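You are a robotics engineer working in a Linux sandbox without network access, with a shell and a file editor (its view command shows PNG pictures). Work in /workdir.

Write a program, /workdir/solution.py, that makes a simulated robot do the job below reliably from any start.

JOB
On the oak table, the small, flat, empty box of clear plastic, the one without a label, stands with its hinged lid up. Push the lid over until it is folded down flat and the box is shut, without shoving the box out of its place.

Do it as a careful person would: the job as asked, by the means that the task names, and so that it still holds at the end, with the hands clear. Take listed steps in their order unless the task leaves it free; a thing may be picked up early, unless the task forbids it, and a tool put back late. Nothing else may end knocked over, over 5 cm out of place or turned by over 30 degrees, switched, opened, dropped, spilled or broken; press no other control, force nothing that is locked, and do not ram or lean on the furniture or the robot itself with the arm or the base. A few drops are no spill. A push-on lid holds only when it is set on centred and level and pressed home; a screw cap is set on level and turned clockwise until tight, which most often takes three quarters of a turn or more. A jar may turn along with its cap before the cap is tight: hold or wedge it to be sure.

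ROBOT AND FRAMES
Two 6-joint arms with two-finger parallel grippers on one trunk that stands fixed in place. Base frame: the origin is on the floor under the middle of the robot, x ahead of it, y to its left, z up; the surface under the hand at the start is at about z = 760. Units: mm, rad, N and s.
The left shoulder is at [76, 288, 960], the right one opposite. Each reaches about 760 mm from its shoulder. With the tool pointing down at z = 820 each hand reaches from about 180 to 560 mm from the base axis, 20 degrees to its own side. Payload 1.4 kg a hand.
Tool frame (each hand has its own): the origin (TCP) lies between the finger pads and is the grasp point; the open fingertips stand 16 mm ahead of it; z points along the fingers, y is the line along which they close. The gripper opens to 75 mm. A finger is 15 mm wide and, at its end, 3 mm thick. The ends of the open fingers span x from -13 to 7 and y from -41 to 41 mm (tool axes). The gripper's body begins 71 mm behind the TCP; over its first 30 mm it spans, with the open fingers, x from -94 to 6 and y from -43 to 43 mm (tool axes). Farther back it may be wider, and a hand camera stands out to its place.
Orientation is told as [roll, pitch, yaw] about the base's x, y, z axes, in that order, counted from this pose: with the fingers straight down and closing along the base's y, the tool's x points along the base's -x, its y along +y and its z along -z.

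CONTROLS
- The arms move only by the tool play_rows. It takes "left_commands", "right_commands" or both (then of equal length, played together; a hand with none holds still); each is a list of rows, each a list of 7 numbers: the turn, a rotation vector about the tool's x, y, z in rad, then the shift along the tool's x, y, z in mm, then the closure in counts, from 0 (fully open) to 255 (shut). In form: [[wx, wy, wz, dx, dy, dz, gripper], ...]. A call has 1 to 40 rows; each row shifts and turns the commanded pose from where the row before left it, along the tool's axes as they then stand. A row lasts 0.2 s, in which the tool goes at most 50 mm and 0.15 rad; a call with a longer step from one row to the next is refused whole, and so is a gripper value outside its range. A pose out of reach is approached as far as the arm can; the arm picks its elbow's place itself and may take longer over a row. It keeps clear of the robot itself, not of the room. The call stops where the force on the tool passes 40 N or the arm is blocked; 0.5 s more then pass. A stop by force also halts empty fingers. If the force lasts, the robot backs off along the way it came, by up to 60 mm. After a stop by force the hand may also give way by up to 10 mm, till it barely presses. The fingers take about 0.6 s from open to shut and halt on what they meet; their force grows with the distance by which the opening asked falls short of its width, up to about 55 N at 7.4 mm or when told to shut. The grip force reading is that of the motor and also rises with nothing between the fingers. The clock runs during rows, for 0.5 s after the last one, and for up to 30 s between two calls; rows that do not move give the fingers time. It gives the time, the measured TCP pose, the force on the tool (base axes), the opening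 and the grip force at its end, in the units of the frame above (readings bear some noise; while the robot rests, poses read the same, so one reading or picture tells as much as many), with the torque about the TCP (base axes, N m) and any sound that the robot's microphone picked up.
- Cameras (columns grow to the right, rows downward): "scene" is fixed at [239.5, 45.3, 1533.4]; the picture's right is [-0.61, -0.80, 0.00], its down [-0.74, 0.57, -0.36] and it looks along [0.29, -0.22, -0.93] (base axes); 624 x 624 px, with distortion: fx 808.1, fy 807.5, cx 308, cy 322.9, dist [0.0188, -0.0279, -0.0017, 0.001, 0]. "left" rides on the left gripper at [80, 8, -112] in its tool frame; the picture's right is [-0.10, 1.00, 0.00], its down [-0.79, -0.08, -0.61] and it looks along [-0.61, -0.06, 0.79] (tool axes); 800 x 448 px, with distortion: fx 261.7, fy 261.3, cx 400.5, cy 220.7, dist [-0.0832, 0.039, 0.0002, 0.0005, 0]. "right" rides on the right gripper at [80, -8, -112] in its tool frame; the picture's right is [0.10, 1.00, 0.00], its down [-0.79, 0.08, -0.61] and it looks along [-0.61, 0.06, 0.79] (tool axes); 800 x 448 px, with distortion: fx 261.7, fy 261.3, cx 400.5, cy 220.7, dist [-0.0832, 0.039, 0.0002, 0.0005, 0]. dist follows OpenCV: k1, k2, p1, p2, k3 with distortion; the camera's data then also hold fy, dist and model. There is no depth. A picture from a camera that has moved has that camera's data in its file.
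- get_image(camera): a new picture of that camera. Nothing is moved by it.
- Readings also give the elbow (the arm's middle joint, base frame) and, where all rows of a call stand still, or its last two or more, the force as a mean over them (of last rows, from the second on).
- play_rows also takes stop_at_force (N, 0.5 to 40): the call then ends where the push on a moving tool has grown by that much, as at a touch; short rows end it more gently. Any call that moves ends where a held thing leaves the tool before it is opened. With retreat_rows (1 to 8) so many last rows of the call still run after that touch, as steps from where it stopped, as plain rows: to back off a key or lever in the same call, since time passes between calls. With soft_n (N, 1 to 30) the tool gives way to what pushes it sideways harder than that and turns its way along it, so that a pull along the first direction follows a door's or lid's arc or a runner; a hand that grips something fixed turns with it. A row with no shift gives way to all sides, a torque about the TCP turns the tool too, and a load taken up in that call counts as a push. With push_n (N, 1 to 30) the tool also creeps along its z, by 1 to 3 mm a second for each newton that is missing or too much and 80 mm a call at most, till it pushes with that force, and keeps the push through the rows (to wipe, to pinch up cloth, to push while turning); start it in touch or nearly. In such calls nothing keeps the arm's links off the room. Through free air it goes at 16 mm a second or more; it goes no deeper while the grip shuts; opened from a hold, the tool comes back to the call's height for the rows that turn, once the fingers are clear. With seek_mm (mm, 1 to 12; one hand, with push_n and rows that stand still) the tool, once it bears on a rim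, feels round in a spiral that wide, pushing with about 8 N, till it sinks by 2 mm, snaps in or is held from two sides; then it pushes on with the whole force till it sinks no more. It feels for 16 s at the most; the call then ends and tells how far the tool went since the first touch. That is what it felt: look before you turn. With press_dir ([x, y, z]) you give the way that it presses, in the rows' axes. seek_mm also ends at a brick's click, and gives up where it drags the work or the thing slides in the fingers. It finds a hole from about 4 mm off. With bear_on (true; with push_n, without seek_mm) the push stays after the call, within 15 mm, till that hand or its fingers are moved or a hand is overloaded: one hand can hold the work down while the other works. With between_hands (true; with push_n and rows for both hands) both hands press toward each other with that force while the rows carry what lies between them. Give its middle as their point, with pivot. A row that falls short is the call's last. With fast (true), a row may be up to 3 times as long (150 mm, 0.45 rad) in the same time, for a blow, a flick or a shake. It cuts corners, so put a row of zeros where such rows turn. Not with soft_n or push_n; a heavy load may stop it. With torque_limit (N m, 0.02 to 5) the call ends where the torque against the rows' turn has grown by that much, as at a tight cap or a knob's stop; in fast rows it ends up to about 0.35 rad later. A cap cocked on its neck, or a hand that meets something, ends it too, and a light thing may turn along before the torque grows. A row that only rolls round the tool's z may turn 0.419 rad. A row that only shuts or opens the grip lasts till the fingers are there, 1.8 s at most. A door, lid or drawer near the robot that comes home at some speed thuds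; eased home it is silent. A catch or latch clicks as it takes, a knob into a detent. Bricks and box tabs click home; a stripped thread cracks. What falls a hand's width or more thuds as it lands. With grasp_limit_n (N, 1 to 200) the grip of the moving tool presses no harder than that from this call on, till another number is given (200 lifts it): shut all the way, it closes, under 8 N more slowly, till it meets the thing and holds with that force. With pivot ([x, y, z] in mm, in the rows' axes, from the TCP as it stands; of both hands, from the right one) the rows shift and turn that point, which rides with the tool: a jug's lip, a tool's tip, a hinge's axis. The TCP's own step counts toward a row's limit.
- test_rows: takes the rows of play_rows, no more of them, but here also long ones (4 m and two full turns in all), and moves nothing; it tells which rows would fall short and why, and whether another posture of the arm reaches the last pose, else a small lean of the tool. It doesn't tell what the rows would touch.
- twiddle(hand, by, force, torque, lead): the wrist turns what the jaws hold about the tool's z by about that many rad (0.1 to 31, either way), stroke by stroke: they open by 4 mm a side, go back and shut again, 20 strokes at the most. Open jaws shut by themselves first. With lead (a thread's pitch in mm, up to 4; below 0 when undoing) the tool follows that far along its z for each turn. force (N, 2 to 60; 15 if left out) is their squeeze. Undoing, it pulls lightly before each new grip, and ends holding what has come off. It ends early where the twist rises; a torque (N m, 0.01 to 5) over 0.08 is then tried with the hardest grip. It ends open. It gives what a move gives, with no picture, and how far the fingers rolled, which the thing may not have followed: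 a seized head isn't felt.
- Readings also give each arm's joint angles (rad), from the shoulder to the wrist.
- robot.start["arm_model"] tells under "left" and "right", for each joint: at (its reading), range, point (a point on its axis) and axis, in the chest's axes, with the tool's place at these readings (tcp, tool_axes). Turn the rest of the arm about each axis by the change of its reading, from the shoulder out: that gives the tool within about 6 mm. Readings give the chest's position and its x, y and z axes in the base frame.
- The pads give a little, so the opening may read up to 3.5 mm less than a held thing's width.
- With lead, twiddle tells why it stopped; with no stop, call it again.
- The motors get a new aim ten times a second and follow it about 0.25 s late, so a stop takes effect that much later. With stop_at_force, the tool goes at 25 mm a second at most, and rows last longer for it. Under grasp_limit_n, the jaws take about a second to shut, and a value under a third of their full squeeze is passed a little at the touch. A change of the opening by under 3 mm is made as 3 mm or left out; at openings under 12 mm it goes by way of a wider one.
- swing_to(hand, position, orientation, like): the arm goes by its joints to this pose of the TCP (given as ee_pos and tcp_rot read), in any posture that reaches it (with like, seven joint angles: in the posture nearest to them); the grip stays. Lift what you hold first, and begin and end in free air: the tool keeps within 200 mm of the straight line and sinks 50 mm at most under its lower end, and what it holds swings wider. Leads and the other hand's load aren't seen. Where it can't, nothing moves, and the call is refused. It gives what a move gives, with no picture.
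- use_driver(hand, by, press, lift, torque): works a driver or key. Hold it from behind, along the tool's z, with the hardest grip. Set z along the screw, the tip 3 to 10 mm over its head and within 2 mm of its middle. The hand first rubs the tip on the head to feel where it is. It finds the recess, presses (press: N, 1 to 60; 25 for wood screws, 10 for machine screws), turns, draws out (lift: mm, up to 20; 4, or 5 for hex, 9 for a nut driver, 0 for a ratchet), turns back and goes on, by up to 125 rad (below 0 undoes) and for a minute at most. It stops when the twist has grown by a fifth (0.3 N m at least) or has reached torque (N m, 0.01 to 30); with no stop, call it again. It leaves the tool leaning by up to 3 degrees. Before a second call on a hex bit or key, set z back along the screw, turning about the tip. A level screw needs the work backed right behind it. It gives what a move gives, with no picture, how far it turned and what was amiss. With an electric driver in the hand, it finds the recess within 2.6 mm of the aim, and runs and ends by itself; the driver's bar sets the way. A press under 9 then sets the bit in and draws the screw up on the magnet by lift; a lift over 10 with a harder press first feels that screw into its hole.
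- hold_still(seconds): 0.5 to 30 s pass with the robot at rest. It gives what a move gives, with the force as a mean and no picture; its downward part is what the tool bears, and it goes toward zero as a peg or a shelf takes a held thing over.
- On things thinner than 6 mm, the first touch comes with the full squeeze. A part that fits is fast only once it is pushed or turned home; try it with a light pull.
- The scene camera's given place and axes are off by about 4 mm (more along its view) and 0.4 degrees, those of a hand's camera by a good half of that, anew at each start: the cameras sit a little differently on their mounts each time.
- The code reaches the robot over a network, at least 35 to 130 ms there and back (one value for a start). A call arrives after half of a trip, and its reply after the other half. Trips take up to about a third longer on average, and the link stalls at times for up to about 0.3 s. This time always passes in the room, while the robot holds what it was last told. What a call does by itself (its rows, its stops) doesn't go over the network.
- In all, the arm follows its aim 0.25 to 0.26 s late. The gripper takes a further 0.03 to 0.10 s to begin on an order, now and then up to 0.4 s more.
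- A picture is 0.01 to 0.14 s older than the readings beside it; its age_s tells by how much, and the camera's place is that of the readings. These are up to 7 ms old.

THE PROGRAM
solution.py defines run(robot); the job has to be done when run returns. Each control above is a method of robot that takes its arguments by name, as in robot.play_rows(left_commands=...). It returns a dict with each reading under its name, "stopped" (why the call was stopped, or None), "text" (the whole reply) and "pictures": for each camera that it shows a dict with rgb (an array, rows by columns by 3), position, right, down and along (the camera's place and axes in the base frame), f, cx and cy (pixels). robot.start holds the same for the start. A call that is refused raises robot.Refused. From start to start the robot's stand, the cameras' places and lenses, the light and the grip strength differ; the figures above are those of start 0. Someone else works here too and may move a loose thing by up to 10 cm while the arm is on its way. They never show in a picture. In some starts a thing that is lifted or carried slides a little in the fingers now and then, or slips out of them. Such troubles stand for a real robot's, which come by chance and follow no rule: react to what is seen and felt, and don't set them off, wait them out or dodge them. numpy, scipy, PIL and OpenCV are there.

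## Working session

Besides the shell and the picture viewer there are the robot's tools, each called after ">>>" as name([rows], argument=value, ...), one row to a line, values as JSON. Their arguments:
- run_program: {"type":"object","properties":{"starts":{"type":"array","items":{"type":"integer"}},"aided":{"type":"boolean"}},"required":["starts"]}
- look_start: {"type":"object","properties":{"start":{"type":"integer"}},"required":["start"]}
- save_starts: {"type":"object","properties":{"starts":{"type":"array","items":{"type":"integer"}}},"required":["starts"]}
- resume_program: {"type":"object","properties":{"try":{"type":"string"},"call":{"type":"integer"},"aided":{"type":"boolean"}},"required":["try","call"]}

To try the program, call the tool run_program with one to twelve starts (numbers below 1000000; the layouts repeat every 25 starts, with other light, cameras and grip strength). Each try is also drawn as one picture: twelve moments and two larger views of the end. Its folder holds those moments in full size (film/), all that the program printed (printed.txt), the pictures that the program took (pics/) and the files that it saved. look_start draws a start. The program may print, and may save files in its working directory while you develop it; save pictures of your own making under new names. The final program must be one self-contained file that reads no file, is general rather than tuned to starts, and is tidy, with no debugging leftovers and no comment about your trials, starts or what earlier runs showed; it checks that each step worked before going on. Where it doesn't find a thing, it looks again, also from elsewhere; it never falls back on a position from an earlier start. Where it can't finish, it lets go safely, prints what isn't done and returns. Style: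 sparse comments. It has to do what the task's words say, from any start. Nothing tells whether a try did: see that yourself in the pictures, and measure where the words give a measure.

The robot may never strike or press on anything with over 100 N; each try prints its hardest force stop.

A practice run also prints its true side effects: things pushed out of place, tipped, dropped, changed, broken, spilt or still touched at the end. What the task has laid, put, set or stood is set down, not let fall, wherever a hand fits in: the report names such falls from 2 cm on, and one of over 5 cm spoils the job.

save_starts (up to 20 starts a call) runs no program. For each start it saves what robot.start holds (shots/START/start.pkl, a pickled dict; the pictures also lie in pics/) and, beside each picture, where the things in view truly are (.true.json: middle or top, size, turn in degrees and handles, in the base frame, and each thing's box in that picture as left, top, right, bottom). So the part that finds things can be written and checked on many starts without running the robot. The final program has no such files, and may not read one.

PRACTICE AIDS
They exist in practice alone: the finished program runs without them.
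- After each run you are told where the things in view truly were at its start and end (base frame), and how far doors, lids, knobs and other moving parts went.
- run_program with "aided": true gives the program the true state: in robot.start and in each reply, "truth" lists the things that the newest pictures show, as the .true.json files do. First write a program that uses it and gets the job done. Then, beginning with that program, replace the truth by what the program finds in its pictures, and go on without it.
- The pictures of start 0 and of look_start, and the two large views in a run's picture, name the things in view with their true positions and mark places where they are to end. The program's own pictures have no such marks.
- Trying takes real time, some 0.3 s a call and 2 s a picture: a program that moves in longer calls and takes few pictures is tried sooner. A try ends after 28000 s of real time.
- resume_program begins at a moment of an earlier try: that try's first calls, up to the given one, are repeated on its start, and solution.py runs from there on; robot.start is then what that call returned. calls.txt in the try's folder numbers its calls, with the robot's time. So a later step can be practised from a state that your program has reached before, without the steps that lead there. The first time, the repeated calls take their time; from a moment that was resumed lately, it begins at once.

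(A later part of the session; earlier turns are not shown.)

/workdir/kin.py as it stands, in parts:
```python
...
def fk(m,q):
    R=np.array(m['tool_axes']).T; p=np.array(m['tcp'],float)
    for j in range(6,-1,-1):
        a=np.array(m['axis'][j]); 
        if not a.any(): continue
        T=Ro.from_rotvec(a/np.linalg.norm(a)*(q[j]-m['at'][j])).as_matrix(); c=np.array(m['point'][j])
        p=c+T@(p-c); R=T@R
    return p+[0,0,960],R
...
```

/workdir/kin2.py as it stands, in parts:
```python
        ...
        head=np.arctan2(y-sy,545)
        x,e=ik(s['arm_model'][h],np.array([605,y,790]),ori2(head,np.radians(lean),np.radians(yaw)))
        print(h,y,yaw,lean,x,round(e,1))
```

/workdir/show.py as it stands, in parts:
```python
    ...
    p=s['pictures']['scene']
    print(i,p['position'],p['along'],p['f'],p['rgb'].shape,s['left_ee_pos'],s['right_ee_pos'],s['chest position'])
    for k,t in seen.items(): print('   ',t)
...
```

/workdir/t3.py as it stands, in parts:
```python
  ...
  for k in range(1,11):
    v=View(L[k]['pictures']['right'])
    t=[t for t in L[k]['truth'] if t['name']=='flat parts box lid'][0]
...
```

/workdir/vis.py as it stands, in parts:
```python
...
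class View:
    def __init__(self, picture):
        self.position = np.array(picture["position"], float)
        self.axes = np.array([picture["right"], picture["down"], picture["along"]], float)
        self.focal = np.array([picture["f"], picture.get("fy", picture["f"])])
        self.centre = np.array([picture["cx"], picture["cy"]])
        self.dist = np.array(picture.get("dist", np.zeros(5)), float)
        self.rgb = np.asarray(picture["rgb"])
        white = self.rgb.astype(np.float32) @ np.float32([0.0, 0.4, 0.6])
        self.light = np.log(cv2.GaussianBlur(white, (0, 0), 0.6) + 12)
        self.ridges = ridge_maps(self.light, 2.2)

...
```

```bash
cd /workdir; cp solution.py probe.py; cat > solution.py <<'E'
"""Fold down the lid of the small clear box with the tip of one shut gripper.

The box is found by the two bright outlines of its foot and rim, the lid's angle by its
white catch tab. The hand camera measures both relative to the fingertip, which takes
the arm's own pose error out of the push.
"""
from collections import namedtuple

import cv2
import numpy as np
from scipy.ndimage import gaussian_filter1d
from scipy.optimize import least_squares
from scipy.spatial.transform import Rotation

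UP = np.array([0.0, 0.0, 1.0])
TABLE_Z = 760.0

# Box frame: origin under its middle, x from the hinge to the catch. Millimetres.
LENGTH, WIDTH, CORNER = 34.0, 27.7, 5.0
OUTLINE_HEIGHTS = (0.5, 10.4)
HINGE = np.array([-18.0, 0.0, 11.0])
LID_LENGTH = 36.0
LID_ANGLES = np.arange(-8.0, 171.0, 0.5)
SHUT_ANGLE, WIDEST_ANGLE = 1.5, 140.0
MIN_OUTLINE, MIN_TAB = 0.25, 0.09

# Places of the fingertip, as (ahead of, above) the hinge.
OVERVIEW, HOVER, INSPECT = (-25, 95), (-24, 58), (16, 40)
ARC = ((-10, 27), (2, 27), (12, 24), (20, 16), (23, 10))
PRESS_STEP, PRESS_STEPS, PRESS_EXTRA = 2.0, 10, 2
MAX_SLIDE = 6.0

FINGERTIP = np.array([4.0, 0.0, 16.0])
HAND_CAMERA = np.array([80.0, 0.0, -112.0])
FINGERS_DOWN = np.diag([-1.0, 1.0, -1.0])
ATTEMPTS = 5

# pose is x, y, z, yaw and two small tilts; lid is in degrees, None where the tab isn't seen.
Box = namedtuple("Box", "pose outline lid tab")


class Setback(Exception):
    pass


def unit(angle):
    return np.array([np.cos(angle), np.sin(angle), 0.0])


class View:
    def __init__(self, picture):
        self.position = np.array(picture["position"], float)
        self.axes = np.array([picture["right"], picture["down"], picture["along"]], float)
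        self.focal = np.array([picture["f"], picture.get("fy", picture["f"])])
        self.centre = np.array([picture["cx"], picture["cy"]])
        self.dist = picture.get("dist", np.zeros(5))
        # Clear plastic stands out from oak in blue and green, hardly in red.
        white = np.asarray(picture["rgb"], np.float32) @ np.float32([0.0, 0.4, 0.6])
        self.light = np.log(cv2.GaussianBlur(white, (0, 0), 0.6) + 12)

    def project(self, points):
        q = (points - self.position) @ self.axes.T
        x, y = (np.clip(q[..., i] / np.maximum(q[..., 2], 1.0), -3, 3) for i in (0, 1))
        k1, k2, p1, p2, k3 = self.dist
        r2 = np.minimum(x * x + y * y, 1.5 * np.sum((self.centre / self.focal) ** 2))
        gain = 1 + r2 * (k1 + r2 * (k2 + r2 * k3))
        return self.centre + self.focal * np.stack(
            [x * gain + 2 * p1 * x * y + p2 * (r2 + 2 * x * x),
             y * gain + 2 * p2 * x * y + p1 * (r2 + 2 * y * y)], -1)

    def sample(self, pixels):
        return cv2.remap(self.light, pixels.astype(np.float32), None, cv2.INTER_LINEAR)

    def pixels_per_mm(self, point):
        return self.focal[0] / max((point - self.position) @ self.axes[2], 1.0)


def look(robot, camera):
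    return View(robot.get_image(camera=camera)["pictures"][camera])


def rounded_outline(spacing):
    points, normals = [], []
    half = np.array([LENGTH / 2 - CORNER, WIDTH / 2 - CORNER, 0.0])
    for side in range(4):
        out, along = unit(side * np.pi / 2), unit((side + 1) * np.pi / 2)
        for s in np.linspace(-1, 1, round(2 * abs(half @ along) / spacing) + 1):
            points.append(half * (out + s * along) + CORNER * out)
            normals.append(out)
        for s in (1 / 3, 2 / 3):
            normals.append(unit((side + s) * np.pi / 2))
            points.append(half * (out + along) + CORNER * normals[-1])
    return np.array(points), np.array(normals)


RING, RING_NORMALS = rounded_outline(2.0)
EDGES = np.vstack([RING + height * UP for height in OUTLINE_HEIGHTS])
EDGE_TANGENTS = np.tile(np.cross(RING_NORMALS, UP), (2, 1))


def to_base(pose, points):
    axes = Rotation.from_euler("zyx", pose[..., 3:]).as_matrix()
    return points @ np.swapaxes(axes, -1, -2) + pose[..., None, :3]


def from_hinge(pose, place):
    return to_base(pose, HINGE + [[place[0], 0.0, place[1]]])[0]


def crosswise(ways):
    return ways[..., ::-1] * [1, -1] / (np.linalg.norm(ways, axis=-1, keepdims=True) + 1e-9)


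def ridge(middle, one_side, other_side):
    """How much a place looks like a thin bright line on a ground that isn't dark."""
    high, low = np.maximum(one_side, other_side), np.minimum(one_side, other_side)
    rise = middle - 0.75 * high - 0.25 * low
    return rise / (np.abs(rise) + 0.06) * np.clip(3 - 4 * np.abs(middle - low), 0, 1)


def outline_score(view, poses):
    pixels = view.project(to_base(poses, EDGES))
    across = 2.2 * crosswise(view.project(to_base(poses, EDGES + 0.1 * EDGE_TANGENTS)) - pixels)
    return ridge(*(view.sample(pixels + s * across) for s in (0, -1, 1))).mean(-1)


def fit_pose(view, pose, spread, rounds):
    """Cross-entropy search round a pose; height is varied along the line of sight."""
    rng = np.random.default_rng(0)
    sight = pose[:3] - view.position
    basis = np.diag(np.array(spread, float))
    basis[2, :3] = spread[2] * sight / abs(sight[2])
    mean, cov = np.zeros(6), np.eye(6)
    for _ in range(rounds):
        draws = rng.multivariate_normal(mean, cov, 160)
        merit = outline_score(view, pose + draws @ basis) - 0.002 * (draws ** 2).sum(1)
        best = draws[np.argsort(-merit)[:20]]
        cov = 0.3 * cov + 0.7 * (best - mean).T @ (best - mean) / len(best)
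        mean = best.mean(0)
    return pose + mean @ basis


def measure(view, pose):
    """The box at this pose, with the lid's angle read from the tab along its arc."""
    turn = np.radians(LID_ANGLES)
    tabs = HINGE + LID_LENGTH * np.stack([np.cos(turn), 0 * turn, np.sin(turn)], -1)
    pixels = view.project(to_base(pose, tabs))
    along = view.project(to_base(pose, tabs + [0, 1, 0])) - pixels
    across = crosswise(along) * view.pixels_per_mm(pose[:3] + 25 * UP)
    floor = np.percentile(view.sample(view.project(to_base(pose[None], EDGES))), 30) - 0.2

    def patch(alongs, acrosses):
        a, b = (grid.reshape(-1, 1, 1) for grid in np.meshgrid(alongs, acrosses))
        return np.maximum(view.sample(pixels + a * along + b * across), floor).mean(0)

    span, thickness = np.linspace(-2.5, 2.5, 5), (-1, 0, 1)
    around = np.array([patch(span, (3.5 * s, 4.5 * s)) for s in (-1, 1)]
                      + [patch((6 * s, 7.5 * s), thickness) for s in (-1, 1)])
    contrast = patch(span, thickness) - 0.75 * around.max(0) - 0.25 * np.median(around, 0)
    contrast = gaussian_filter1d(contrast, 3)
    lid = LID_ANGLES[contrast.argmax()] if contrast.max() > MIN_TAB else None
    return Box(pose, outline_score(view, pose[None])[0], lid, contrast.max())


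def ridge_maps(plan, directions):
    def shifted(by):
        return cv2.warpAffine(plan, np.c_[np.eye(2), by[:2]], plan.shape[::-1])

    steps = [2.2 * unit(k * np.pi / directions) for k in range(directions)]
    ridges = [np.maximum(ridge(plan, shifted(step), shifted(-step)), 0) for step in steps]
    return np.array([cv2.GaussianBlur(r, (0, 0), 0.8) for r in ridges])


def likely_poses(view, middle, reach, heights, count=8):
    """Match the outline at every place and yaw in plan views of the table."""
    pad, directions, yaws = 22, 12, np.radians(np.arange(0, 180, 5))
    xs, ys = (np.arange(-r - pad, r + pad) + m for m, r in zip(middle, reach))
    rows, cols = len(ys) - 2 * pad, len(xs) - 2 * pad
    found = []
    for z in heights:
        grid = np.stack(np.meshgrid(xs, ys, [z]), -1)[:, :, 0]
        plans = [view.sample(view.project(grid + h * UP)) for h in OUTLINE_HEIGHTS]
        maps = sum(ridge_maps(plan, directions) for plan in plans)
        votes = np.zeros((len(yaws), rows, cols), np.float32)
        for vote, yaw in zip(votes, yaws):
            turn = Rotation.from_euler("z", yaw)
            for (x, y, _), (nx, ny, _) in zip(np.rint(turn.apply(RING) + pad).astype(int),
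                                              turn.apply(RING_NORMALS)):
                direction = round(np.arctan2(ny, nx) / np.pi * directions) % directions
                vote += maps[direction, y:y + rows, x:x + cols]
        # An empty box without a label has nothing dark inside its rim.
        darkest = cv2.erode(plans[1], cv2.getStructuringElement(cv2.MORPH_ELLIPSE, (19, 19)))
        clear = cv2.blur(plans[1], (35, 35)) - darkest < 0.4
        best = votes.max(0) * clear[pad:-pad, pad:-pad]
        for _ in range(count):
            row, col = np.unravel_index(best.argmax(), best.shape)
            pose = [xs[col + pad], ys[row + pad], z, yaws[votes[:, row, col].argmax()], 0, 0]
            found.append((best[row, col], np.array(pose)))
            cv2.circle(best, (int(col), int(row)), 6, 0, -1)
    return [pose for _, pose in sorted(found, key=lambda f: -f[0])[:count]]


def best_box(view, poses):
    boxes = [measure(view, pose + [0, 0, 0, flip, 0, 0]) for pose in poses for flip in (0, np.pi)]
    boxes = [box for box in boxes if box.outline > MIN_OUTLINE]
    return max(boxes, key=lambda box: box.outline + min(box.tab, 0.3), default=None)


def search_scene(view):
    poses = likely_poses(view, (500, 0), (260, 400), [TABLE_Z])
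    return best_box(view, [fit_pose(view, pose, (1, 1, 0, 0.05, 0, 0), 8) for pose in poses])


def search_near(view, middle):
    poses = likely_poses(view, middle, (130, 130), TABLE_Z + np.arange(-18, 28, 9))
    return best_box(view, [fit_pose(view, pose, (1.5, 1.5, 5, 0.06, 0.06, 0.06), 20)
                           for pose in poses])


def track(view, box, slack):
    spread = slack * np.array([1.5, 1.5, 2.5, 0.03, 0.02, 0.02])
    seen = measure(view, fit_pose(view, box.pose, spread, 20))
    if seen.outline < MIN_OUTLINE:
        raise Setback("the box is no longer where it was seen")
    return seen


class Arm:
    def __init__(self, robot, hand):
        self.robot, self.hand = robot, hand
        self.model = {key: np.array(value) for key, value in robot.start["arm_model"][hand].items()}
        self.chest = np.array(robot.start["chest position"])
        self.shoulder = self.chest + self.model["point"][0]
        self.parked = False
        self.read(robot.start)
        self.aim, self.aim_axes = self.position, self.axes

    def read(self, reply):
        self.position = np.array(reply[self.hand + "_ee_pos"], float)
        turn = Rotation.from_euler("xyz", reply[self.hand + "_tcp_rot"])
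        self.axes = turn.as_matrix() @ FINGERS_DOWN

    @property
    def tip(self):
        return self.position + self.axes @ FINGERTIP

    def view(self):
        return look(self.robot, self.hand)

    def heading(self, point):
        return np.arctan2(point[1] - self.shoulder[1], point[0] - self.shoulder[0])

    def move(self, position, axes, step):
        shift = position - self.aim
        turn = Rotation.from_matrix(self.aim_axes.T @ axes).as_rotvec()
        count = int(max(np.linalg.norm(shift) / step, np.linalg.norm(turn) / 0.12)) + 1
        rows = []
        for i in range(count):
            frame = self.aim_axes @ Rotation.from_rotvec(turn * i / count).as_matrix()
            rows.append((np.r_[turn, shift @ frame] / count).tolist() + [255])
        rows.append([0.0] * 6 + [255])
        self.aim, self.aim_axes, self.parked = position, axes, False
        for first in range(0, len(rows), 40):
            reply = self.robot.play_rows(**{self.hand + "_commands": rows[first:first + 40]})
            self.read(reply)
            if reply["stopped"]:
                self.aim, self.aim_axes = self.position, self.axes
                raise Setback(f"the {self.hand} arm was stopped: {reply['stopped']}")

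    def shift(self, by, step):
        self.move(self.aim + by, self.aim_axes, step)

    def tip_to(self, point, step):
        """Shift by what the tip still lacks, which makes up for the sag of the joints."""
        self.shift(point - self.tip, step)

    def travel(self, point, axes):
        self.move(point - axes @ FINGERTIP, axes, 25)

    def park(self):
        if self.parked:
            return
        if self.tip[2] < TABLE_Z + 90:
            self.shift((TABLE_Z + 110 - self.tip[2]) * UP, 10)
        self.move(np.array([280.0, np.copysign(280.0, self.shoulder[1]), 980.0]), FINGERS_DOWN, 30)
        self.parked = True

    def leaning(self, point, yaw, lean):
        """Tool axes with this yaw, the fingers leaning away from the shoulder."""
        tilt = Rotation.from_rotvec(lean * unit(self.heading(point) - np.pi / 2))
        return (tilt * Rotation.from_euler("z", yaw)).as_matrix() @ FINGERS_DOWN

    def reaches(self, point, axes):
        model = self.model
        joints = np.flatnonzero(np.ptp(model["range"], axis=1) > 0)
        low, high = (model["range"][joints] + [0.1, -0.1]).T

        def miss(angles):
            tcp, tool = model["tcp"], model["tool_axes"].T
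            for j, angle in zip(joints[::-1], angles[::-1]):
                turn = cv2.Rodrigues(model["axis"][j] * (angle - model["at"][j]))[0]
                tcp, tool = model["point"][j] + turn @ (tcp - model["point"][j]), turn @ tool
            return np.r_[self.chest + tcp + tool @ FINGERTIP - point, 150 * (tool - axes).ravel()]

        fit = least_squares(miss, np.clip(model["at"][joints], low, high), bounds=(low, high),
                            max_nfev=40)
        return np.linalg.norm(fit.fun) < 1


def choose_posture(arms, pose):
    """The reachable posture that leans least, with the camera seeing the lid from the side."""
    options = []
    for arm in arms:
        askew = np.arccos(np.cos(arm.heading(pose) - pose[3]))
        for lean in np.radians(np.arange(25, 61, 5)):
            for side in (-1, 1):
                axes = arm.leaning(pose, pose[3] + side * np.pi / 2, lean)
                camera = axes @ (HAND_CAMERA - FINGERTIP)
                outboard = axes[1, 0] * arm.shoulder[1] > 0
                if camera[2] > 40:
                    options.append((lean + 0.4 * askew + 0.2 * outboard, arm, axes))
    for _, arm, axes in sorted(options, key=lambda option: option[0]):
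        spare = 12 * unit(arm.heading(pose))
        if all(arm.reaches(from_hinge(pose, place) + spare, axes)
               for place in (ARC[-1], INSPECT, OVERVIEW)):
            return arm, axes
    raise Setback("the box is out of reach")


def bring(arms, arm, point, axes):
    for other in arms:
        if other is not arm:
            other.park()
    arm.travel(point, axes)


def survey(arms):
    for arm in arms:
        side = np.sign(arm.shoulder[1])
        for x, y in ((540, 40), (540, 190), (400, 190), (400, 40)):
            point = np.array([x, side * y, TABLE_Z + 120])
            bring(arms, arm, point, arm.leaning(point, arm.heading(point) + side * np.pi / 2, 0.5))
            box = search_near(arm.view(), point + [30, -30 * side, 0])
            if box and box.lid is not None:
                return box
    raise Setback("the box was not found")


def approach(arms, box):
    """Bring a hand over the box and find it in that hand's camera, following it if it has moved."""
    for _ in range(3):
        arm, axes = choose_posture(arms, box.pose)
        for offset in (0, 40):
            aside = -offset * axes[:, 0] * [1, 1, 0]
            bring(arms, arm, from_hinge(box.pose, OVERVIEW) + aside, axes)
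            seen = search_near(arm.view(), box.pose)
            if seen and seen.lid is not None:
                break
        else:
            raise Setback("the hand camera does not show the box")
        change, box = seen.pose - box.pose, seen
        if np.linalg.norm(change[:2]) < 30 and np.cos(change[3]) > 0.95:
            return arm, box
    raise Setback("the box does not stay in one place")


def settle(arm, box, place):
    """Steer the fingertip to a place in free air by what the hand camera shows."""
    for _ in range(4):
        arm.tip_to(from_hinge(box.pose, place), 8)
        box = track(arm.view(), box, 1.3)
        miss = np.linalg.norm(from_hinge(box.pose, place) - arm.tip)
        if miss < 3:
            break
    if miss > 6:
        raise Setback("the fingertip does not get to its place")
    return box


def fold(arm, box):
    if box.lid is None or box.lid > WIDEST_ANGLE:
        raise Setback("the lid is not seen standing up")
    edge = LID_LENGTH * unit(np.radians(max(box.lid, 90)))
    if edge[0] < -5:
        box = settle(arm, box, (HOVER[0] + edge[0], HOVER[1]))
    home = box = settle(arm, box, (HOVER[0] + edge[0], edge[1] - 8))
    for place in ARC:
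        arm.tip_to(from_hinge(box.pose, place), 2.5)
        box = track(arm.view(), box, 0.7)
        if np.linalg.norm((box.pose - home.pose)[:2]) > MAX_SLIDE:
            raise Setback("the box began to slide")
        if box.lid is not None and box.lid > np.degrees(np.arctan2(place[1], place[0])) + 20:
            raise Setback("the lid does not follow the fingertip")
    return box


def is_shut(box):
    return box.lid is not None and box.lid <= SHUT_ANGLE


def press(arm, box):
    # A soft arm that presses straight down creeps outward, so the press slants inward.
    way = -UP - 0.25 * unit(arm.heading(box.pose))
    before, shut_steps = arm.aim, 0
    for _ in range(PRESS_STEPS):
        arm.shift(PRESS_STEP * way, 2.5)
        box = track(arm.view(), box, 0.7)
        shut_steps += is_shut(box)
        if shut_steps > PRESS_EXTRA:
            break
    arm.move(before + 6 * UP, arm.aim_axes, 3)
    return box


def shut_box(arms, box):
    arm, box = approach(arms, box)
    box = press(arm, fold(arm, settle(arm, box, HOVER)))
    arm.tip_to(from_hinge(box.pose, INSPECT), 6)
    if not is_shut(track(arm.view(), box, 1.3)):
        raise Setback("the lid is not seen lying flat")


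def withdraw(robot, arms):
    for arm in arms:
        try:
            arm.park()
        except (Setback, robot.Refused) as trouble:
            print(f"The {arm.hand} hand is not fully withdrawn: {trouble}")


def run(robot):
    arms = [Arm(robot, "right"), Arm(robot, "left")]
    outcome = "Not done: the box is not shut."
    for attempt in range(ATTEMPTS):
        withdraw(robot, arms)
        try:
            from_scene = search_scene(look(robot, "scene")) if attempt != ATTEMPTS // 2 else None
            shut_box(arms, from_scene or survey(arms))
        except Setback as trouble:
            print(f"Backing off: {trouble}.")
        except robot.Refused as trouble:
            print(f"A call was refused: {trouble}")
        else:
            outcome = "The box is shut."
            break
    withdraw(robot, arms)
    print(outcome)
E
cat > t6.py <<'E'
from solution import *
import pickle,json,time
np.set_printoptions(precision=1,suppress=True,linewidth=200)
for i in range(100):
    s=pickle.load(open(f'shots/{i}/start.pkl','rb'))
    ts=[t for c in ('scene','left','right') for t in json.load(open(f'shots/{i}/pics/000_{c}.true.json'))['things'] if t['name']=='flat parts box lid']
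    if not ts: print(i,'none'); continue
    t=ts[0]
    v=View(s['pictures']['scene'])
    tr=np.array(t['pivot'])[:2]+[17,8]
    poses=[fit_pose(v,p,(1,1,0,.05,0,0),8) for p in likely_poses(v,(500,0),(260,400),[TABLE_Z])]
    B=[measure(v,p+[0,0,0,f,0,0]) for p in poses for f in (0,np.pi)]
    near=lambda b:np.linalg.norm(b.pose[:2]-tr)<22
    key=lambda b:b.outline+min(b.tab,.3)
    f=lambda L:'-' if not L else (lambda b:'%.2f %.2f %s'%(b.outline,b.tab,b.lid))(max(L,key=key))
    b=best_box(v,poses)
    ok=b is not None and near(b) and np.cos(b.pose[3]-.42)>.99
    print(i,'ok ' if ok else 'BAD',int(v.position[2]),[k for k in range(8) if near(B[2*k])],'true',f([b for b in B if near(b) and np.cos(b.pose[3]-.42)>.99]),'| flip',f([b for b in B if near(b) and np.cos(b.pose[3]-.42)<=.99]),'| other',f([b for b in B if not near(b)]))
E
python3 t6.py
```

```text
0 ok  1533 [0] true 0.41 0.17 90.0 | flip 0.41 0.03 None | other 0.18 0.28 104.0
1 BAD 1598 [0, 2] true 0.65 0.11 88.5 | flip 0.65 0.13 27.5 | other 0.14 0.16 77.0
2 BAD 1909 [] true - | flip - | other 0.26 0.12 114.5
3 BAD 1567 [0, 5] true 0.58 0.17 89.5 | flip 0.58 0.19 28.5 | other 0.27 0.37 102.0
4 ok  1534 [0] true 0.44 0.15 88.0 | flip 0.44 0.02 None | other 0.27 0.07 None
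5 BAD 1612 [0, 2, 6] true 0.69 0.09 89.0 | flip 0.69 0.11 26.0 | other 0.32 0.00 None
6 ok  1575 [0] true 0.56 0.15 89.5 | flip 0.56 0.08 None | other 0.22 0.23 98.5
7 ok  1562 [0, 1] true 0.55 0.18 89.5 | flip 0.55 0.16 29.5 | other 0.27 0.50 163.5
8 ok  1594 [0] true 0.39 0.13 89.0 | flip 0.39 0.03 None | other 0.17 0.15 95.5
9 BAD 1619 [0, 3, 5] true 0.74 0.17 89.5 | flip 0.74 0.21 17.5 | other 0.10 0.41 157.0
10 ok  1538 [0, 1] true 0.63 0.20 89.5 | flip 0.63 0.18 37.0 | other 0.06 0.21 110.5
11 ok  1604 [0] true 0.60 0.18 88.5 | flip 0.60 0.05 None | other 0.29 0.03 None
12 ok  1560 [0] true 0.62 0.23 90.0 | flip 0.62 0.18 37.0 | other 0.27 0.28 94.0
13 ok  1555 [0, 5] true 0.38 0.16 89.0 | flip 0.38 0.09 84.5 | other 0.17 0.07 None
14 ok  1603 [0] true 0.39 0.18 89.0 | flip 0.39 0.11 32.5 | other 0.25 0.03 None
15 ok  1562 [0] true 0.35 0.19 89.5 | flip 0.35 0.07 None | other 0.14 0.31 103.0
16 ok  1583 [0, 3] true 0.53 0.16 89.5 | flip 0.53 0.09 None | other 0.24 0.01 None
17 ok  1564 [0, 1] true 0.59 0.17 89.5 | flip 0.59 0.14 36.5 | other 0.23 0.02 None
18 BAD 1570 [0, 2, 6] true 0.67 0.15 88.5 | flip 0.67 0.16 27.5 | other 0.27 0.22 115.0
19 ok  1545 [0] true 0.37 0.17 90.5 | flip 0.37 0.05 None | other 0.21 0.11 104.5
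20 BAD 1532 [0] true 0.15 0.15 90.5 | flip 0.15 0.03 None | other 0.19 0.20 141.5
21 BAD 1555 [0] true 0.59 0.21 89.0 | flip 0.59 0.21 36.0 | other 0.26 0.12 105.5
22 ok  1561 [0] true 0.38 0.15 90.5 | flip 0.38 0.03 None | other 0.22 0.16 70.5
23 ok  1589 [0, 3] true 0.60 0.08 None | flip 0.60 0.04 None | other 0.24 0.10 91.5
24 BAD 1598 [0, 1] true 0.57 0.19 89.5 | flip 0.57 0.21 29.0 | other 0.29 0.07 None
25 ok  1542 [0, 2] true 0.53 0.19 90.5 | flip 0.53 0.11 36.0 | other 0.24 0.12 62.0
26 BAD 1548 [0] true 0.61 0.19 89.0 | flip 0.61 0.19 36.5 | other 0.28 0.06 None
27 ok  1579 [0] true 0.29 0.20 90.0 | flip 0.29 0.07 None | other 0.15 0.73 120.0
28 ok  1559 [0] true 0.37 0.18 88.5 | flip 0.37 0.03 None | other 0.11 0.16 115.0
29 BAD 1902 [] true - | flip - | other 0.31 0.07 None
30 ok  1532 [0, 1] true 0.66 0.22 89.5 | flip 0.66 0.21 37.0 | other 0.20 0.10 164.0
31 ok  1537 [2] true 0.37 0.16 89.5 | flip 0.37 0.03 None | other 0.15 0.16 112.0
32 ok  1567 [0, 4] true 0.52 0.20 89.5 | flip 0.52 0.18 31.5 | other 0.24 0.27 47.0
33 ok  1553 [0, 1] true 0.62 0.23 90.0 | flip 0.62 0.17 36.5 | other 0.16 0.18 47.0
34 ok  1575 [0] true 0.33 0.19 89.5 | flip 0.33 0.03 None | other 0.15 0.19 109.5
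35 ok  1586 [1] true 0.44 0.19 90.0 | flip 0.44 0.12 31.0 | other 0.26 0.28 139.0
36 ok  1546 [0] true 0.35 0.18 89.5 | flip 0.35 0.03 None | other 0.14 0.33 45.0
37 ok  1568 [2] true 0.35 0.19 90.0 | flip 0.35 0.05 None | other 0.35 0.03 None
38 ok  1873 [0] true 0.36 0.16 92.0 | flip 0.36 0.10 32.0 | other 0.32 0.09 20.5
39 ok  1560 [0] true 0.38 0.16 90.5 | flip 0.38 0.04 None | other 0.19 0.14 123.5
40 ok  1553 [1] true 0.32 0.18 89.5 | flip 0.32 0.04 None | other 0.17 0.14 92.5
41 ok  1568 [0] true 0.31 0.17 89.5 | flip 0.31 0.03 None | other 0.16 0.18 -8.0
42 ok  1532 [1] true 0.34 0.16 89.5 | flip 0.34 0.03 None | other 0.23 0.11 27.5
43 ok  1564 [0, 6] true 0.45 0.13 89.0 | flip 0.45 0.11 89.0 | other 0.24 0.03 None
44 ok  1535 [0, 5] true 0.55 0.18 90.0 | flip 0.55 0.16 36.0 | other 0.26 0.06 None
45 BAD 1894 [] true - | flip - | other 0.41 0.16 84.5
46 ok  1564 [0, 1, 4, 7] true 0.74 0.18 89.0 | flip 0.74 0.11 13.0 | other 0.22 0.06 None
47 ok  1550 [0] true 0.43 0.20 89.5 | flip 0.43 0.07 None | other 0.15 0.21 115.0
48 ok  1563 [0] true 0.42 0.18 89.5 | flip 0.42 0.09 34.0 | other 0.21 0.18 72.5
49 ok  1555 [0] true 0.28 0.19 88.5 | flip 0.28 0.03 None | other 0.21 0.31 103.5
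50 ok  1578 [0] true 0.68 0.15 89.5 | flip 0.68 0.13 18.0 | other 0.22 0.14 87.0
51 BAD 1875 [] true - | flip - | other 0.42 0.13 16.0
52 ok  1571 [0] true 0.45 0.17 89.5 | flip 0.45 0.04 None | other 0.15 0.20 99.0
53 ok  1604 [0, 5] true 0.50 0.19 90.0 | flip 0.50 0.15 29.5 | other 0.11 0.31 139.5
54 ok  1531 [0] true 0.60 0.21 89.0 | flip 0.60 0.03 None | other 0.14 0.17 73.0
55 ok  1899 [0] true 0.43 0.15 91.0 | flip 0.43 0.10 31.5 | other 0.28 0.30 71.5
56 ok  1591 [0, 4] true 0.58 0.20 88.5 | flip 0.58 0.03 None | other 0.26 0.01 None
57 BAD 1574 [0, 1, 5] true 0.75 0.16 90.0 | flip 0.75 0.19 16.5 | other 0.16 0.18 79.5
58 BAD 1570 [0, 2, 5] true 0.74 0.17 89.5 | flip 0.74 0.22 17.0 | other 0.27 0.04 None
59 ok  1545 [0] true 0.38 0.15 89.5 | flip 0.38 0.02 None | other 0.11 0.26 87.0
60 BAD 1583 [0, 1, 3] true 0.71 0.10 91.0 | flip 0.71 0.11 17.5 | other 0.07 0.51 136.5
61 BAD 1930 [1] true 0.47 0.14 91.5 | flip 0.47 0.15 30.0 | other 0.30 0.12 91.5
62 BAD 1872 [0] true 0.42 0.15 90.0 | flip 0.42 0.16 34.0 | other 0.32 0.12 18.0
63 ok  1568 [0, 2] true 0.50 0.18 88.5 | flip 0.50 0.16 32.0 | other 0.26 0.17 9.5
64 ok  1555 [0] true 0.35 0.18 89.5 | flip 0.35 0.04 None | other 0.26 0.10 94.0
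65 BAD 1577 [] true - | flip - | other 0.22 0.33 103.5
66 ok  1577 [0] true 0.45 0.13 90.5 | flip 0.45 0.04 None | other 0.30 0.02 None
67 ok  1586 [0] true 0.47 0.13 89.5 | flip 0.47 0.05 None | other 0.22 0.11 82.5
68 ok  1578 [0] true 0.52 0.08 None | flip 0.52 0.03 None | other 0.26 0.14 -4.0
69 ok  1549 [0, 2] true 0.54 0.21 91.0 | flip 0.54 0.21 37.0 | other 0.26 0.02 None
70 ok  1584 [0, 6] true 0.55 0.14 89.0 | flip 0.55 0.08 None | other 0.20 0.25 46.5
71 ok  1584 [0, 4] true 0.50 0.19 89.0 | flip 0.50 0.03 None | other 0.26 0.11 89.0
72 BAD 1569 [0, 2, 5] true 0.73 0.14 89.5 | flip 0.73 0.17 17.5 | other 0.28 0.01 None
73 ok  1543 [0] true 0.38 0.18 89.0 | flip 0.38 0.05 None | other 0.23 0.26 120.0
74 ok  1565 [0, 7] true 0.48 0.13 90.5 | flip 0.48 0.05 None | other 0.26 0.10 -2.0
75 BAD 1903 [0] true 0.39 0.18 91.0 | flip 0.39 0.20 32.5 | other 0.38 0.23 148.0
76 ok  1592 [3] true 0.30 0.17 90.0 | flip 0.30 0.02 None | other 0.20 0.07 None
77 ok  1544 [0, 3] true 0.62 0.22 89.5 | flip 0.62 0.16 37.5 | other 0.34 0.07 None
78 ok  1605 [0] true 0.48 0.12 91.5 | flip 0.48 0.03 None | other 0.34 0.02 None
79 ok  1562 [0, 1, 6, 7] true 0.62 0.19 89.5 | flip 0.62 0.18 35.0 | other 0.13 0.13 77.0
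80 BAD 1560 [0, 1] true 0.60 0.16 89.5 | flip 0.60 0.16 27.5 | other 0.24 0.07 None
81 BAD 1903 [] true - | flip - | other 0.37 0.08 None
82 ok  1567 [0] true 0.38 0.17 89.5 | flip 0.38 0.04 None | other 0.36 0.01 None
83 BAD 1575 [0, 1, 2] true 0.73 0.11 90.5 | flip 0.73 0.12 17.5 | other 0.27 0.04 None
84 BAD 1921 [] true - | flip - | other 0.36 0.08 None
85 ok  1604 [0, 2] true 0.59 0.15 89.5 | flip 0.59 0.12 27.5 | other 0.22 0.08 None
86 ok  1562 [2] true 0.32 0.18 90.0 | flip 0.32 0.04 None | other 0.15 0.19 4.0
87 ok  1578 [0] true 0.58 0.17 88.0 | flip 0.58 0.04 None | other 0.27 0.06 None
88 ok  1569 [0, 6] true 0.62 0.19 88.5 | flip 0.62 0.03 None | other 0.26 0.10 119.0
89 ok  1565 [0] true 0.41 0.10 89.0 | flip 0.41 0.03 None | other 0.28 0.14 136.0
90 ok  1568 [1] true 0.31 0.20 89.0 | flip 0.31 0.05 None | other 0.28 0.02 None
91 ok  1545 [0] true 0.41 0.19 90.0 | flip 0.41 0.11 34.0 | other 0.13 0.29 99.5
92 ok  1602 [0, 2] true 0.52 0.16 90.0 | flip 0.52 0.11 27.5 | other 0.23 0.03 None
93 ok  1569 [0, 1, 5] true 0.71 0.14 88.0 | flip 0.71 0.13 17.0 | other 0.32 0.02 None
94 BAD 1579 [0, 1, 4] true 0.53 0.20 89.0 | flip 0.53 0.22 30.5 | other 0.25 0.03 None
95 ok  1601 [1] true 0.30 0.20 89.0 | flip 0.30 0.04 None | other 0.25 0.14 102.0
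96 ok  1543 [2] true 0.28 0.18 89.5 | flip 0.28 0.03 None | other 0.26 0.03 None
97 BAD 1867 [5] true 0.27 0.18 89.5 | flip 0.27 0.03 None | other 0.46 0.04 None
98 ok  1570 [0, 6] true 0.70 0.17 88.5 | flip 0.70 0.10 18.5 | other 0.25 0.04 None
99 BAD 1547 [0] true 0.47 0.08 None | flip 0.47 0.08 None | other 0.34 -0.00 None
```

```bash
cd /workdir; python3 - <<'E'
import pickle,json,numpy as np,cv2
out=[]
for i in (2,29,45,51,65,81,84,20,97,99):
    s=pickle.load(open(f'shots/{i}/start.pkl','rb'))
    t=[t for t in json.load(open(f'shots/{i}/pics/000_scene.true.json'))['things'] if t['name']=='flat parts box lid'][0]
    b=t['box']; cx=(b[0]+b[2])//2; cy=(b[1]+b[3])//2
    im=s['pictures']['scene']['rgb'][...,::-1]
    c=cv2.resize(im[cy-50:cy+50,cx-50:cx+50],None,fx=3.8,fy=3.8,interpolation=cv2.INTER_CUBIC)
    cv2.putText(c,str(i),(5,20),0,0.7,(0,255,0),2)
    out.append(c)
cv2.imwrite('m1.png',np.vstack([np.hstack(out[k*5:k*5+5]) for k in range(2)]))
E
```

```text
(no output)
```

View /workdir/m1.png

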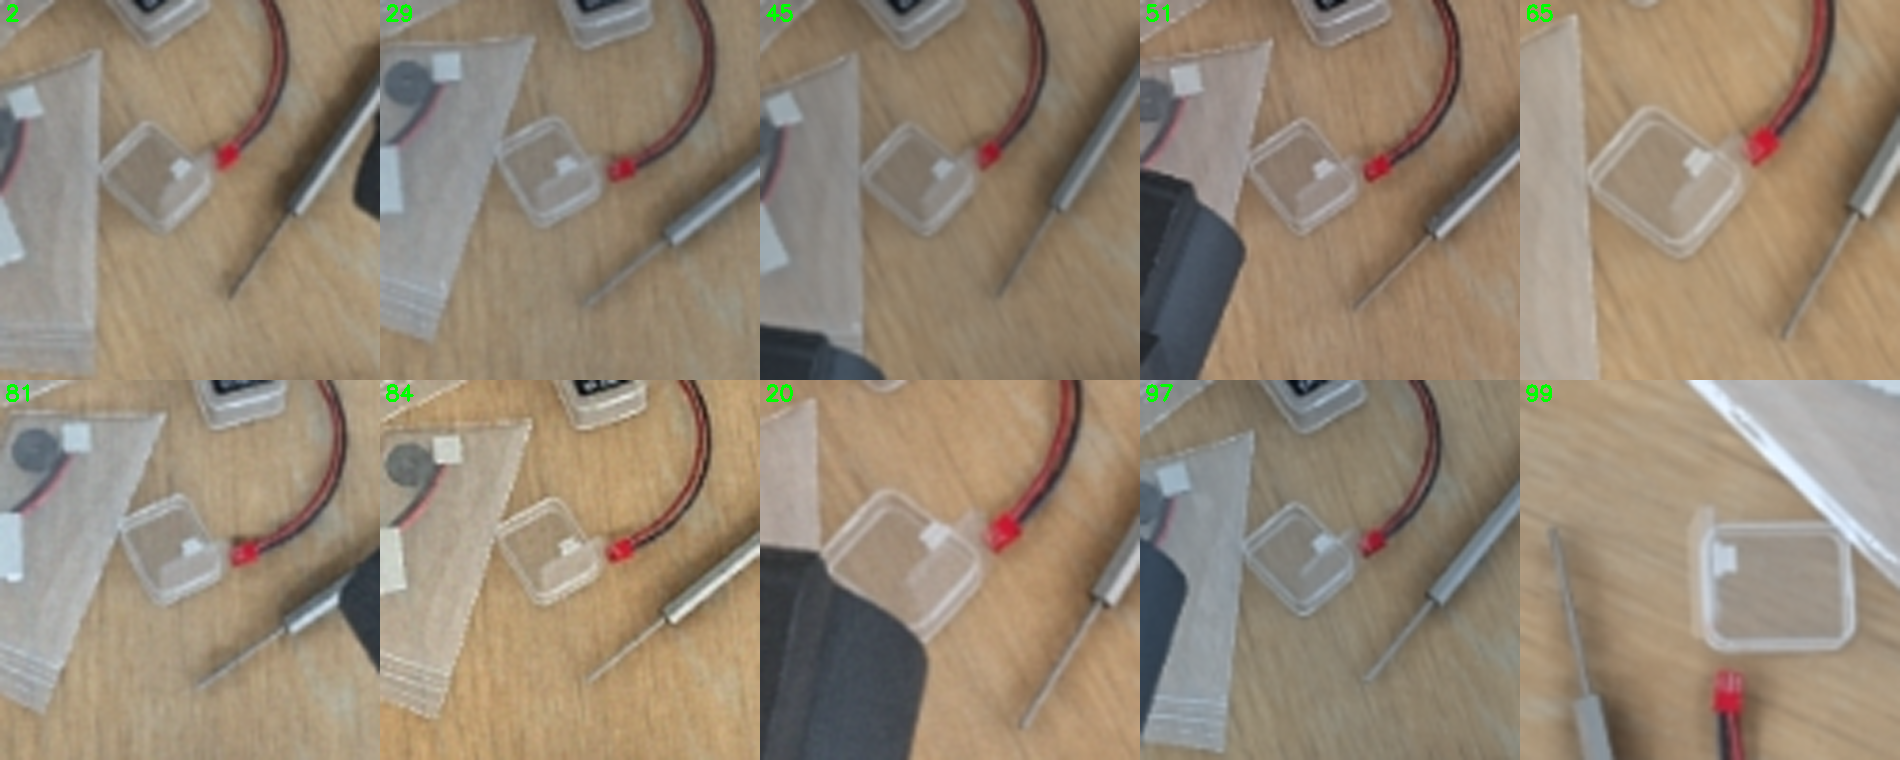

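```bash
cd /workdir; python3 - <<'E'
s=open('solution.py').read()
s=s.replace('''    across = 2.2 * crosswise(view.project(to_base(poses, EDGES + 0.1 * EDGE_TANGENTS)) - pixels)
    return ridge(*(view.sample(pixels + s * across) for s in (0, -1, 1))).mean(-1)
''','''    across = crosswise(view.project(to_base(poses, EDGES + 0.1 * EDGE_TANGENTS)) - pixels)
    # Where foot and rim blur into one band, the ground is sampled beyond both.
    gap = np.sum((np.roll(pixels, len(RING), -2) - pixels) * across, -1, keepdims=True)
    gap *= np.abs(gap) < 5
    sides = [np.minimum(view.sample(pixels + s * across * LINE_REACH),
                        view.sample(pixels + s * across * (LINE_REACH + np.maximum(s * gap, 0))))
             for s in (-1, 1)]
    return ridge(view.sample(pixels), *sides).mean(-1)
''')
s=s.replace('''    def shifted(by):
        return cv2.warpAffine(plan, np.c_[np.eye(2), by[:2]], plan.shape[::-1])

    steps = [2.2 * unit(k * np.pi / directions) for k in range(directions)]
    ridges = [np.maximum(ridge(plan, shifted(step), shifted(-step)), 0) for step in steps]
''','''    def beside(step):
        return np.minimum(*(cv2.warpAffine(plan, np.c_[np.eye(2), n * step[:2]], plan.shape[::-1])
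                            for n in (1, 2)))

    steps = [LINE_REACH * unit(k * np.pi / directions) for k in range(directions)]
    ridges = [np.maximum(ridge(plan, beside(step), beside(-step)), -0.1) for step in steps]
''')
s=s.replace('MIN_OUTLINE, MIN_TAB = 0.25, 0.09\n','MIN_OUTLINE, MIN_TAB = 0.25, 0.09\nLINE_REACH = 2.2\n')
s=s.replace('''def best_box(view, poses):''','''def likeness(box):
    upright = box.lid is not None and abs(box.lid - 90) < 15
    return box.outline + 0.6 * min(box.tab, 0.25) + 0.05 * upright


def best_box(view, poses):''').replace("key=lambda box: box.outline + min(box.tab, 0.3)","key=likeness")
open('solution.py','w').write(s)
t=open('t6.py').read().replace("key=lambda b:b.outline+min(b.tab,.3)","key=likeness")
t=t.replace("    print(i,'ok '","    m=max([key(b) for b in B if near(b)]+[0])-max([key(b) for b in B if not near(b)]+[0])\n    if not ok or m<.2 or not near(B[0]): print(i,round(m,2),'ok '")
open('t6.py','w').write(t)
E
time python3 t6.py
```

```text
2 0.11 ok  1909 [1] true 0.47 0.13 90.5 | flip 0.47 0.04 None | other 0.46 0.04 None
20 0.23 BAD 1532 [4] true 0.43 0.05 None | flip 0.43 0.18 33.0 | other 0.28 0.04 None
28 0.29 ok  1559 [1] true 0.58 0.18 89.0 | flip 0.58 0.03 None | other 0.41 0.07 None
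29 0.15 ok  1902 [0] true 0.54 0.15 90.5 | flip 0.54 0.05 None | other 0.50 0.05 None
45 -0.0 BAD 1894 [0] true 0.49 0.15 90.5 | flip 0.49 0.03 None | other 0.48 0.16 98.0
49 0.05 ok  1555 [1] true 0.42 0.18 89.5 | flip 0.42 0.02 None | other 0.33 0.29 104.0
55 0.2 ok  1899 [0] true 0.62 0.16 91.0 | flip 0.62 0.11 32.0 | other 0.37 0.32 94.0
62 0.2 ok  1872 [0] true 0.61 0.15 90.0 | flip 0.61 0.16 34.0 | other 0.42 0.22 46.5
65 0.18 ok  1577 [0] true 0.56 0.17 90.5 | flip 0.56 0.03 None | other 0.40 0.14 96.5
75 0.2 ok  1903 [0] true 0.61 0.19 90.0 | flip 0.61 0.19 33.5 | other 0.42 0.36 144.5
81 0.21 ok  1903 [7] true 0.52 0.16 90.5 | flip 0.52 0.03 None | other 0.39 0.11 152.0
84 0.06 ok  1921 [4] true 0.52 0.14 91.5 | flip 0.52 0.04 None | other 0.40 0.24 96.5
97 0.18 ok  1867 [1] true 0.55 0.17 90.0 | flip 0.55 0.03 None | other 0.51 0.03 None
99 0.27 BAD 1547 [0] true 0.64 0.08 None | flip 0.64 0.08 None | other 0.42 -0.00 None
real	2m22.576s
user	2m26.065s
sys	0m11.611s
```

```bash
cd /workdir; cat > t7.py <<'E'
from solution import *
import pickle,json,sys
out=[]
for i in map(int,sys.argv[1:]):
    s=pickle.load(open(f'shots/{i}/start.pkl','rb'))
    v=View(s['pictures']['scene']); im=s['pictures']['scene']['rgb'][...,::-1].copy()
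    poses=[fit_pose(v,p,(1,1,0,.05,0,0),8) for p in likely_poses(v,(500,0),(260,400),[TABLE_Z])]
    for k,p in enumerate(poses):
        px=v.project(to_base(p,EDGES))
        for x,y in px[::2]: cv2.circle(im,(int(x),int(y)),0,(0,255,0))
        cv2.putText(im,'%d %.2f'%(k,measure(v,p).outline),tuple(px.max(0).astype(int)),0,.45,(0,255,255),1)
    out.append(im)
cv2.imwrite('m1.png',np.vstack([np.hstack(out[:3]),np.hstack(out[3:])]))
E
python3 t7.py 2 45 49 81 84 97
```

```text
(no output)
```

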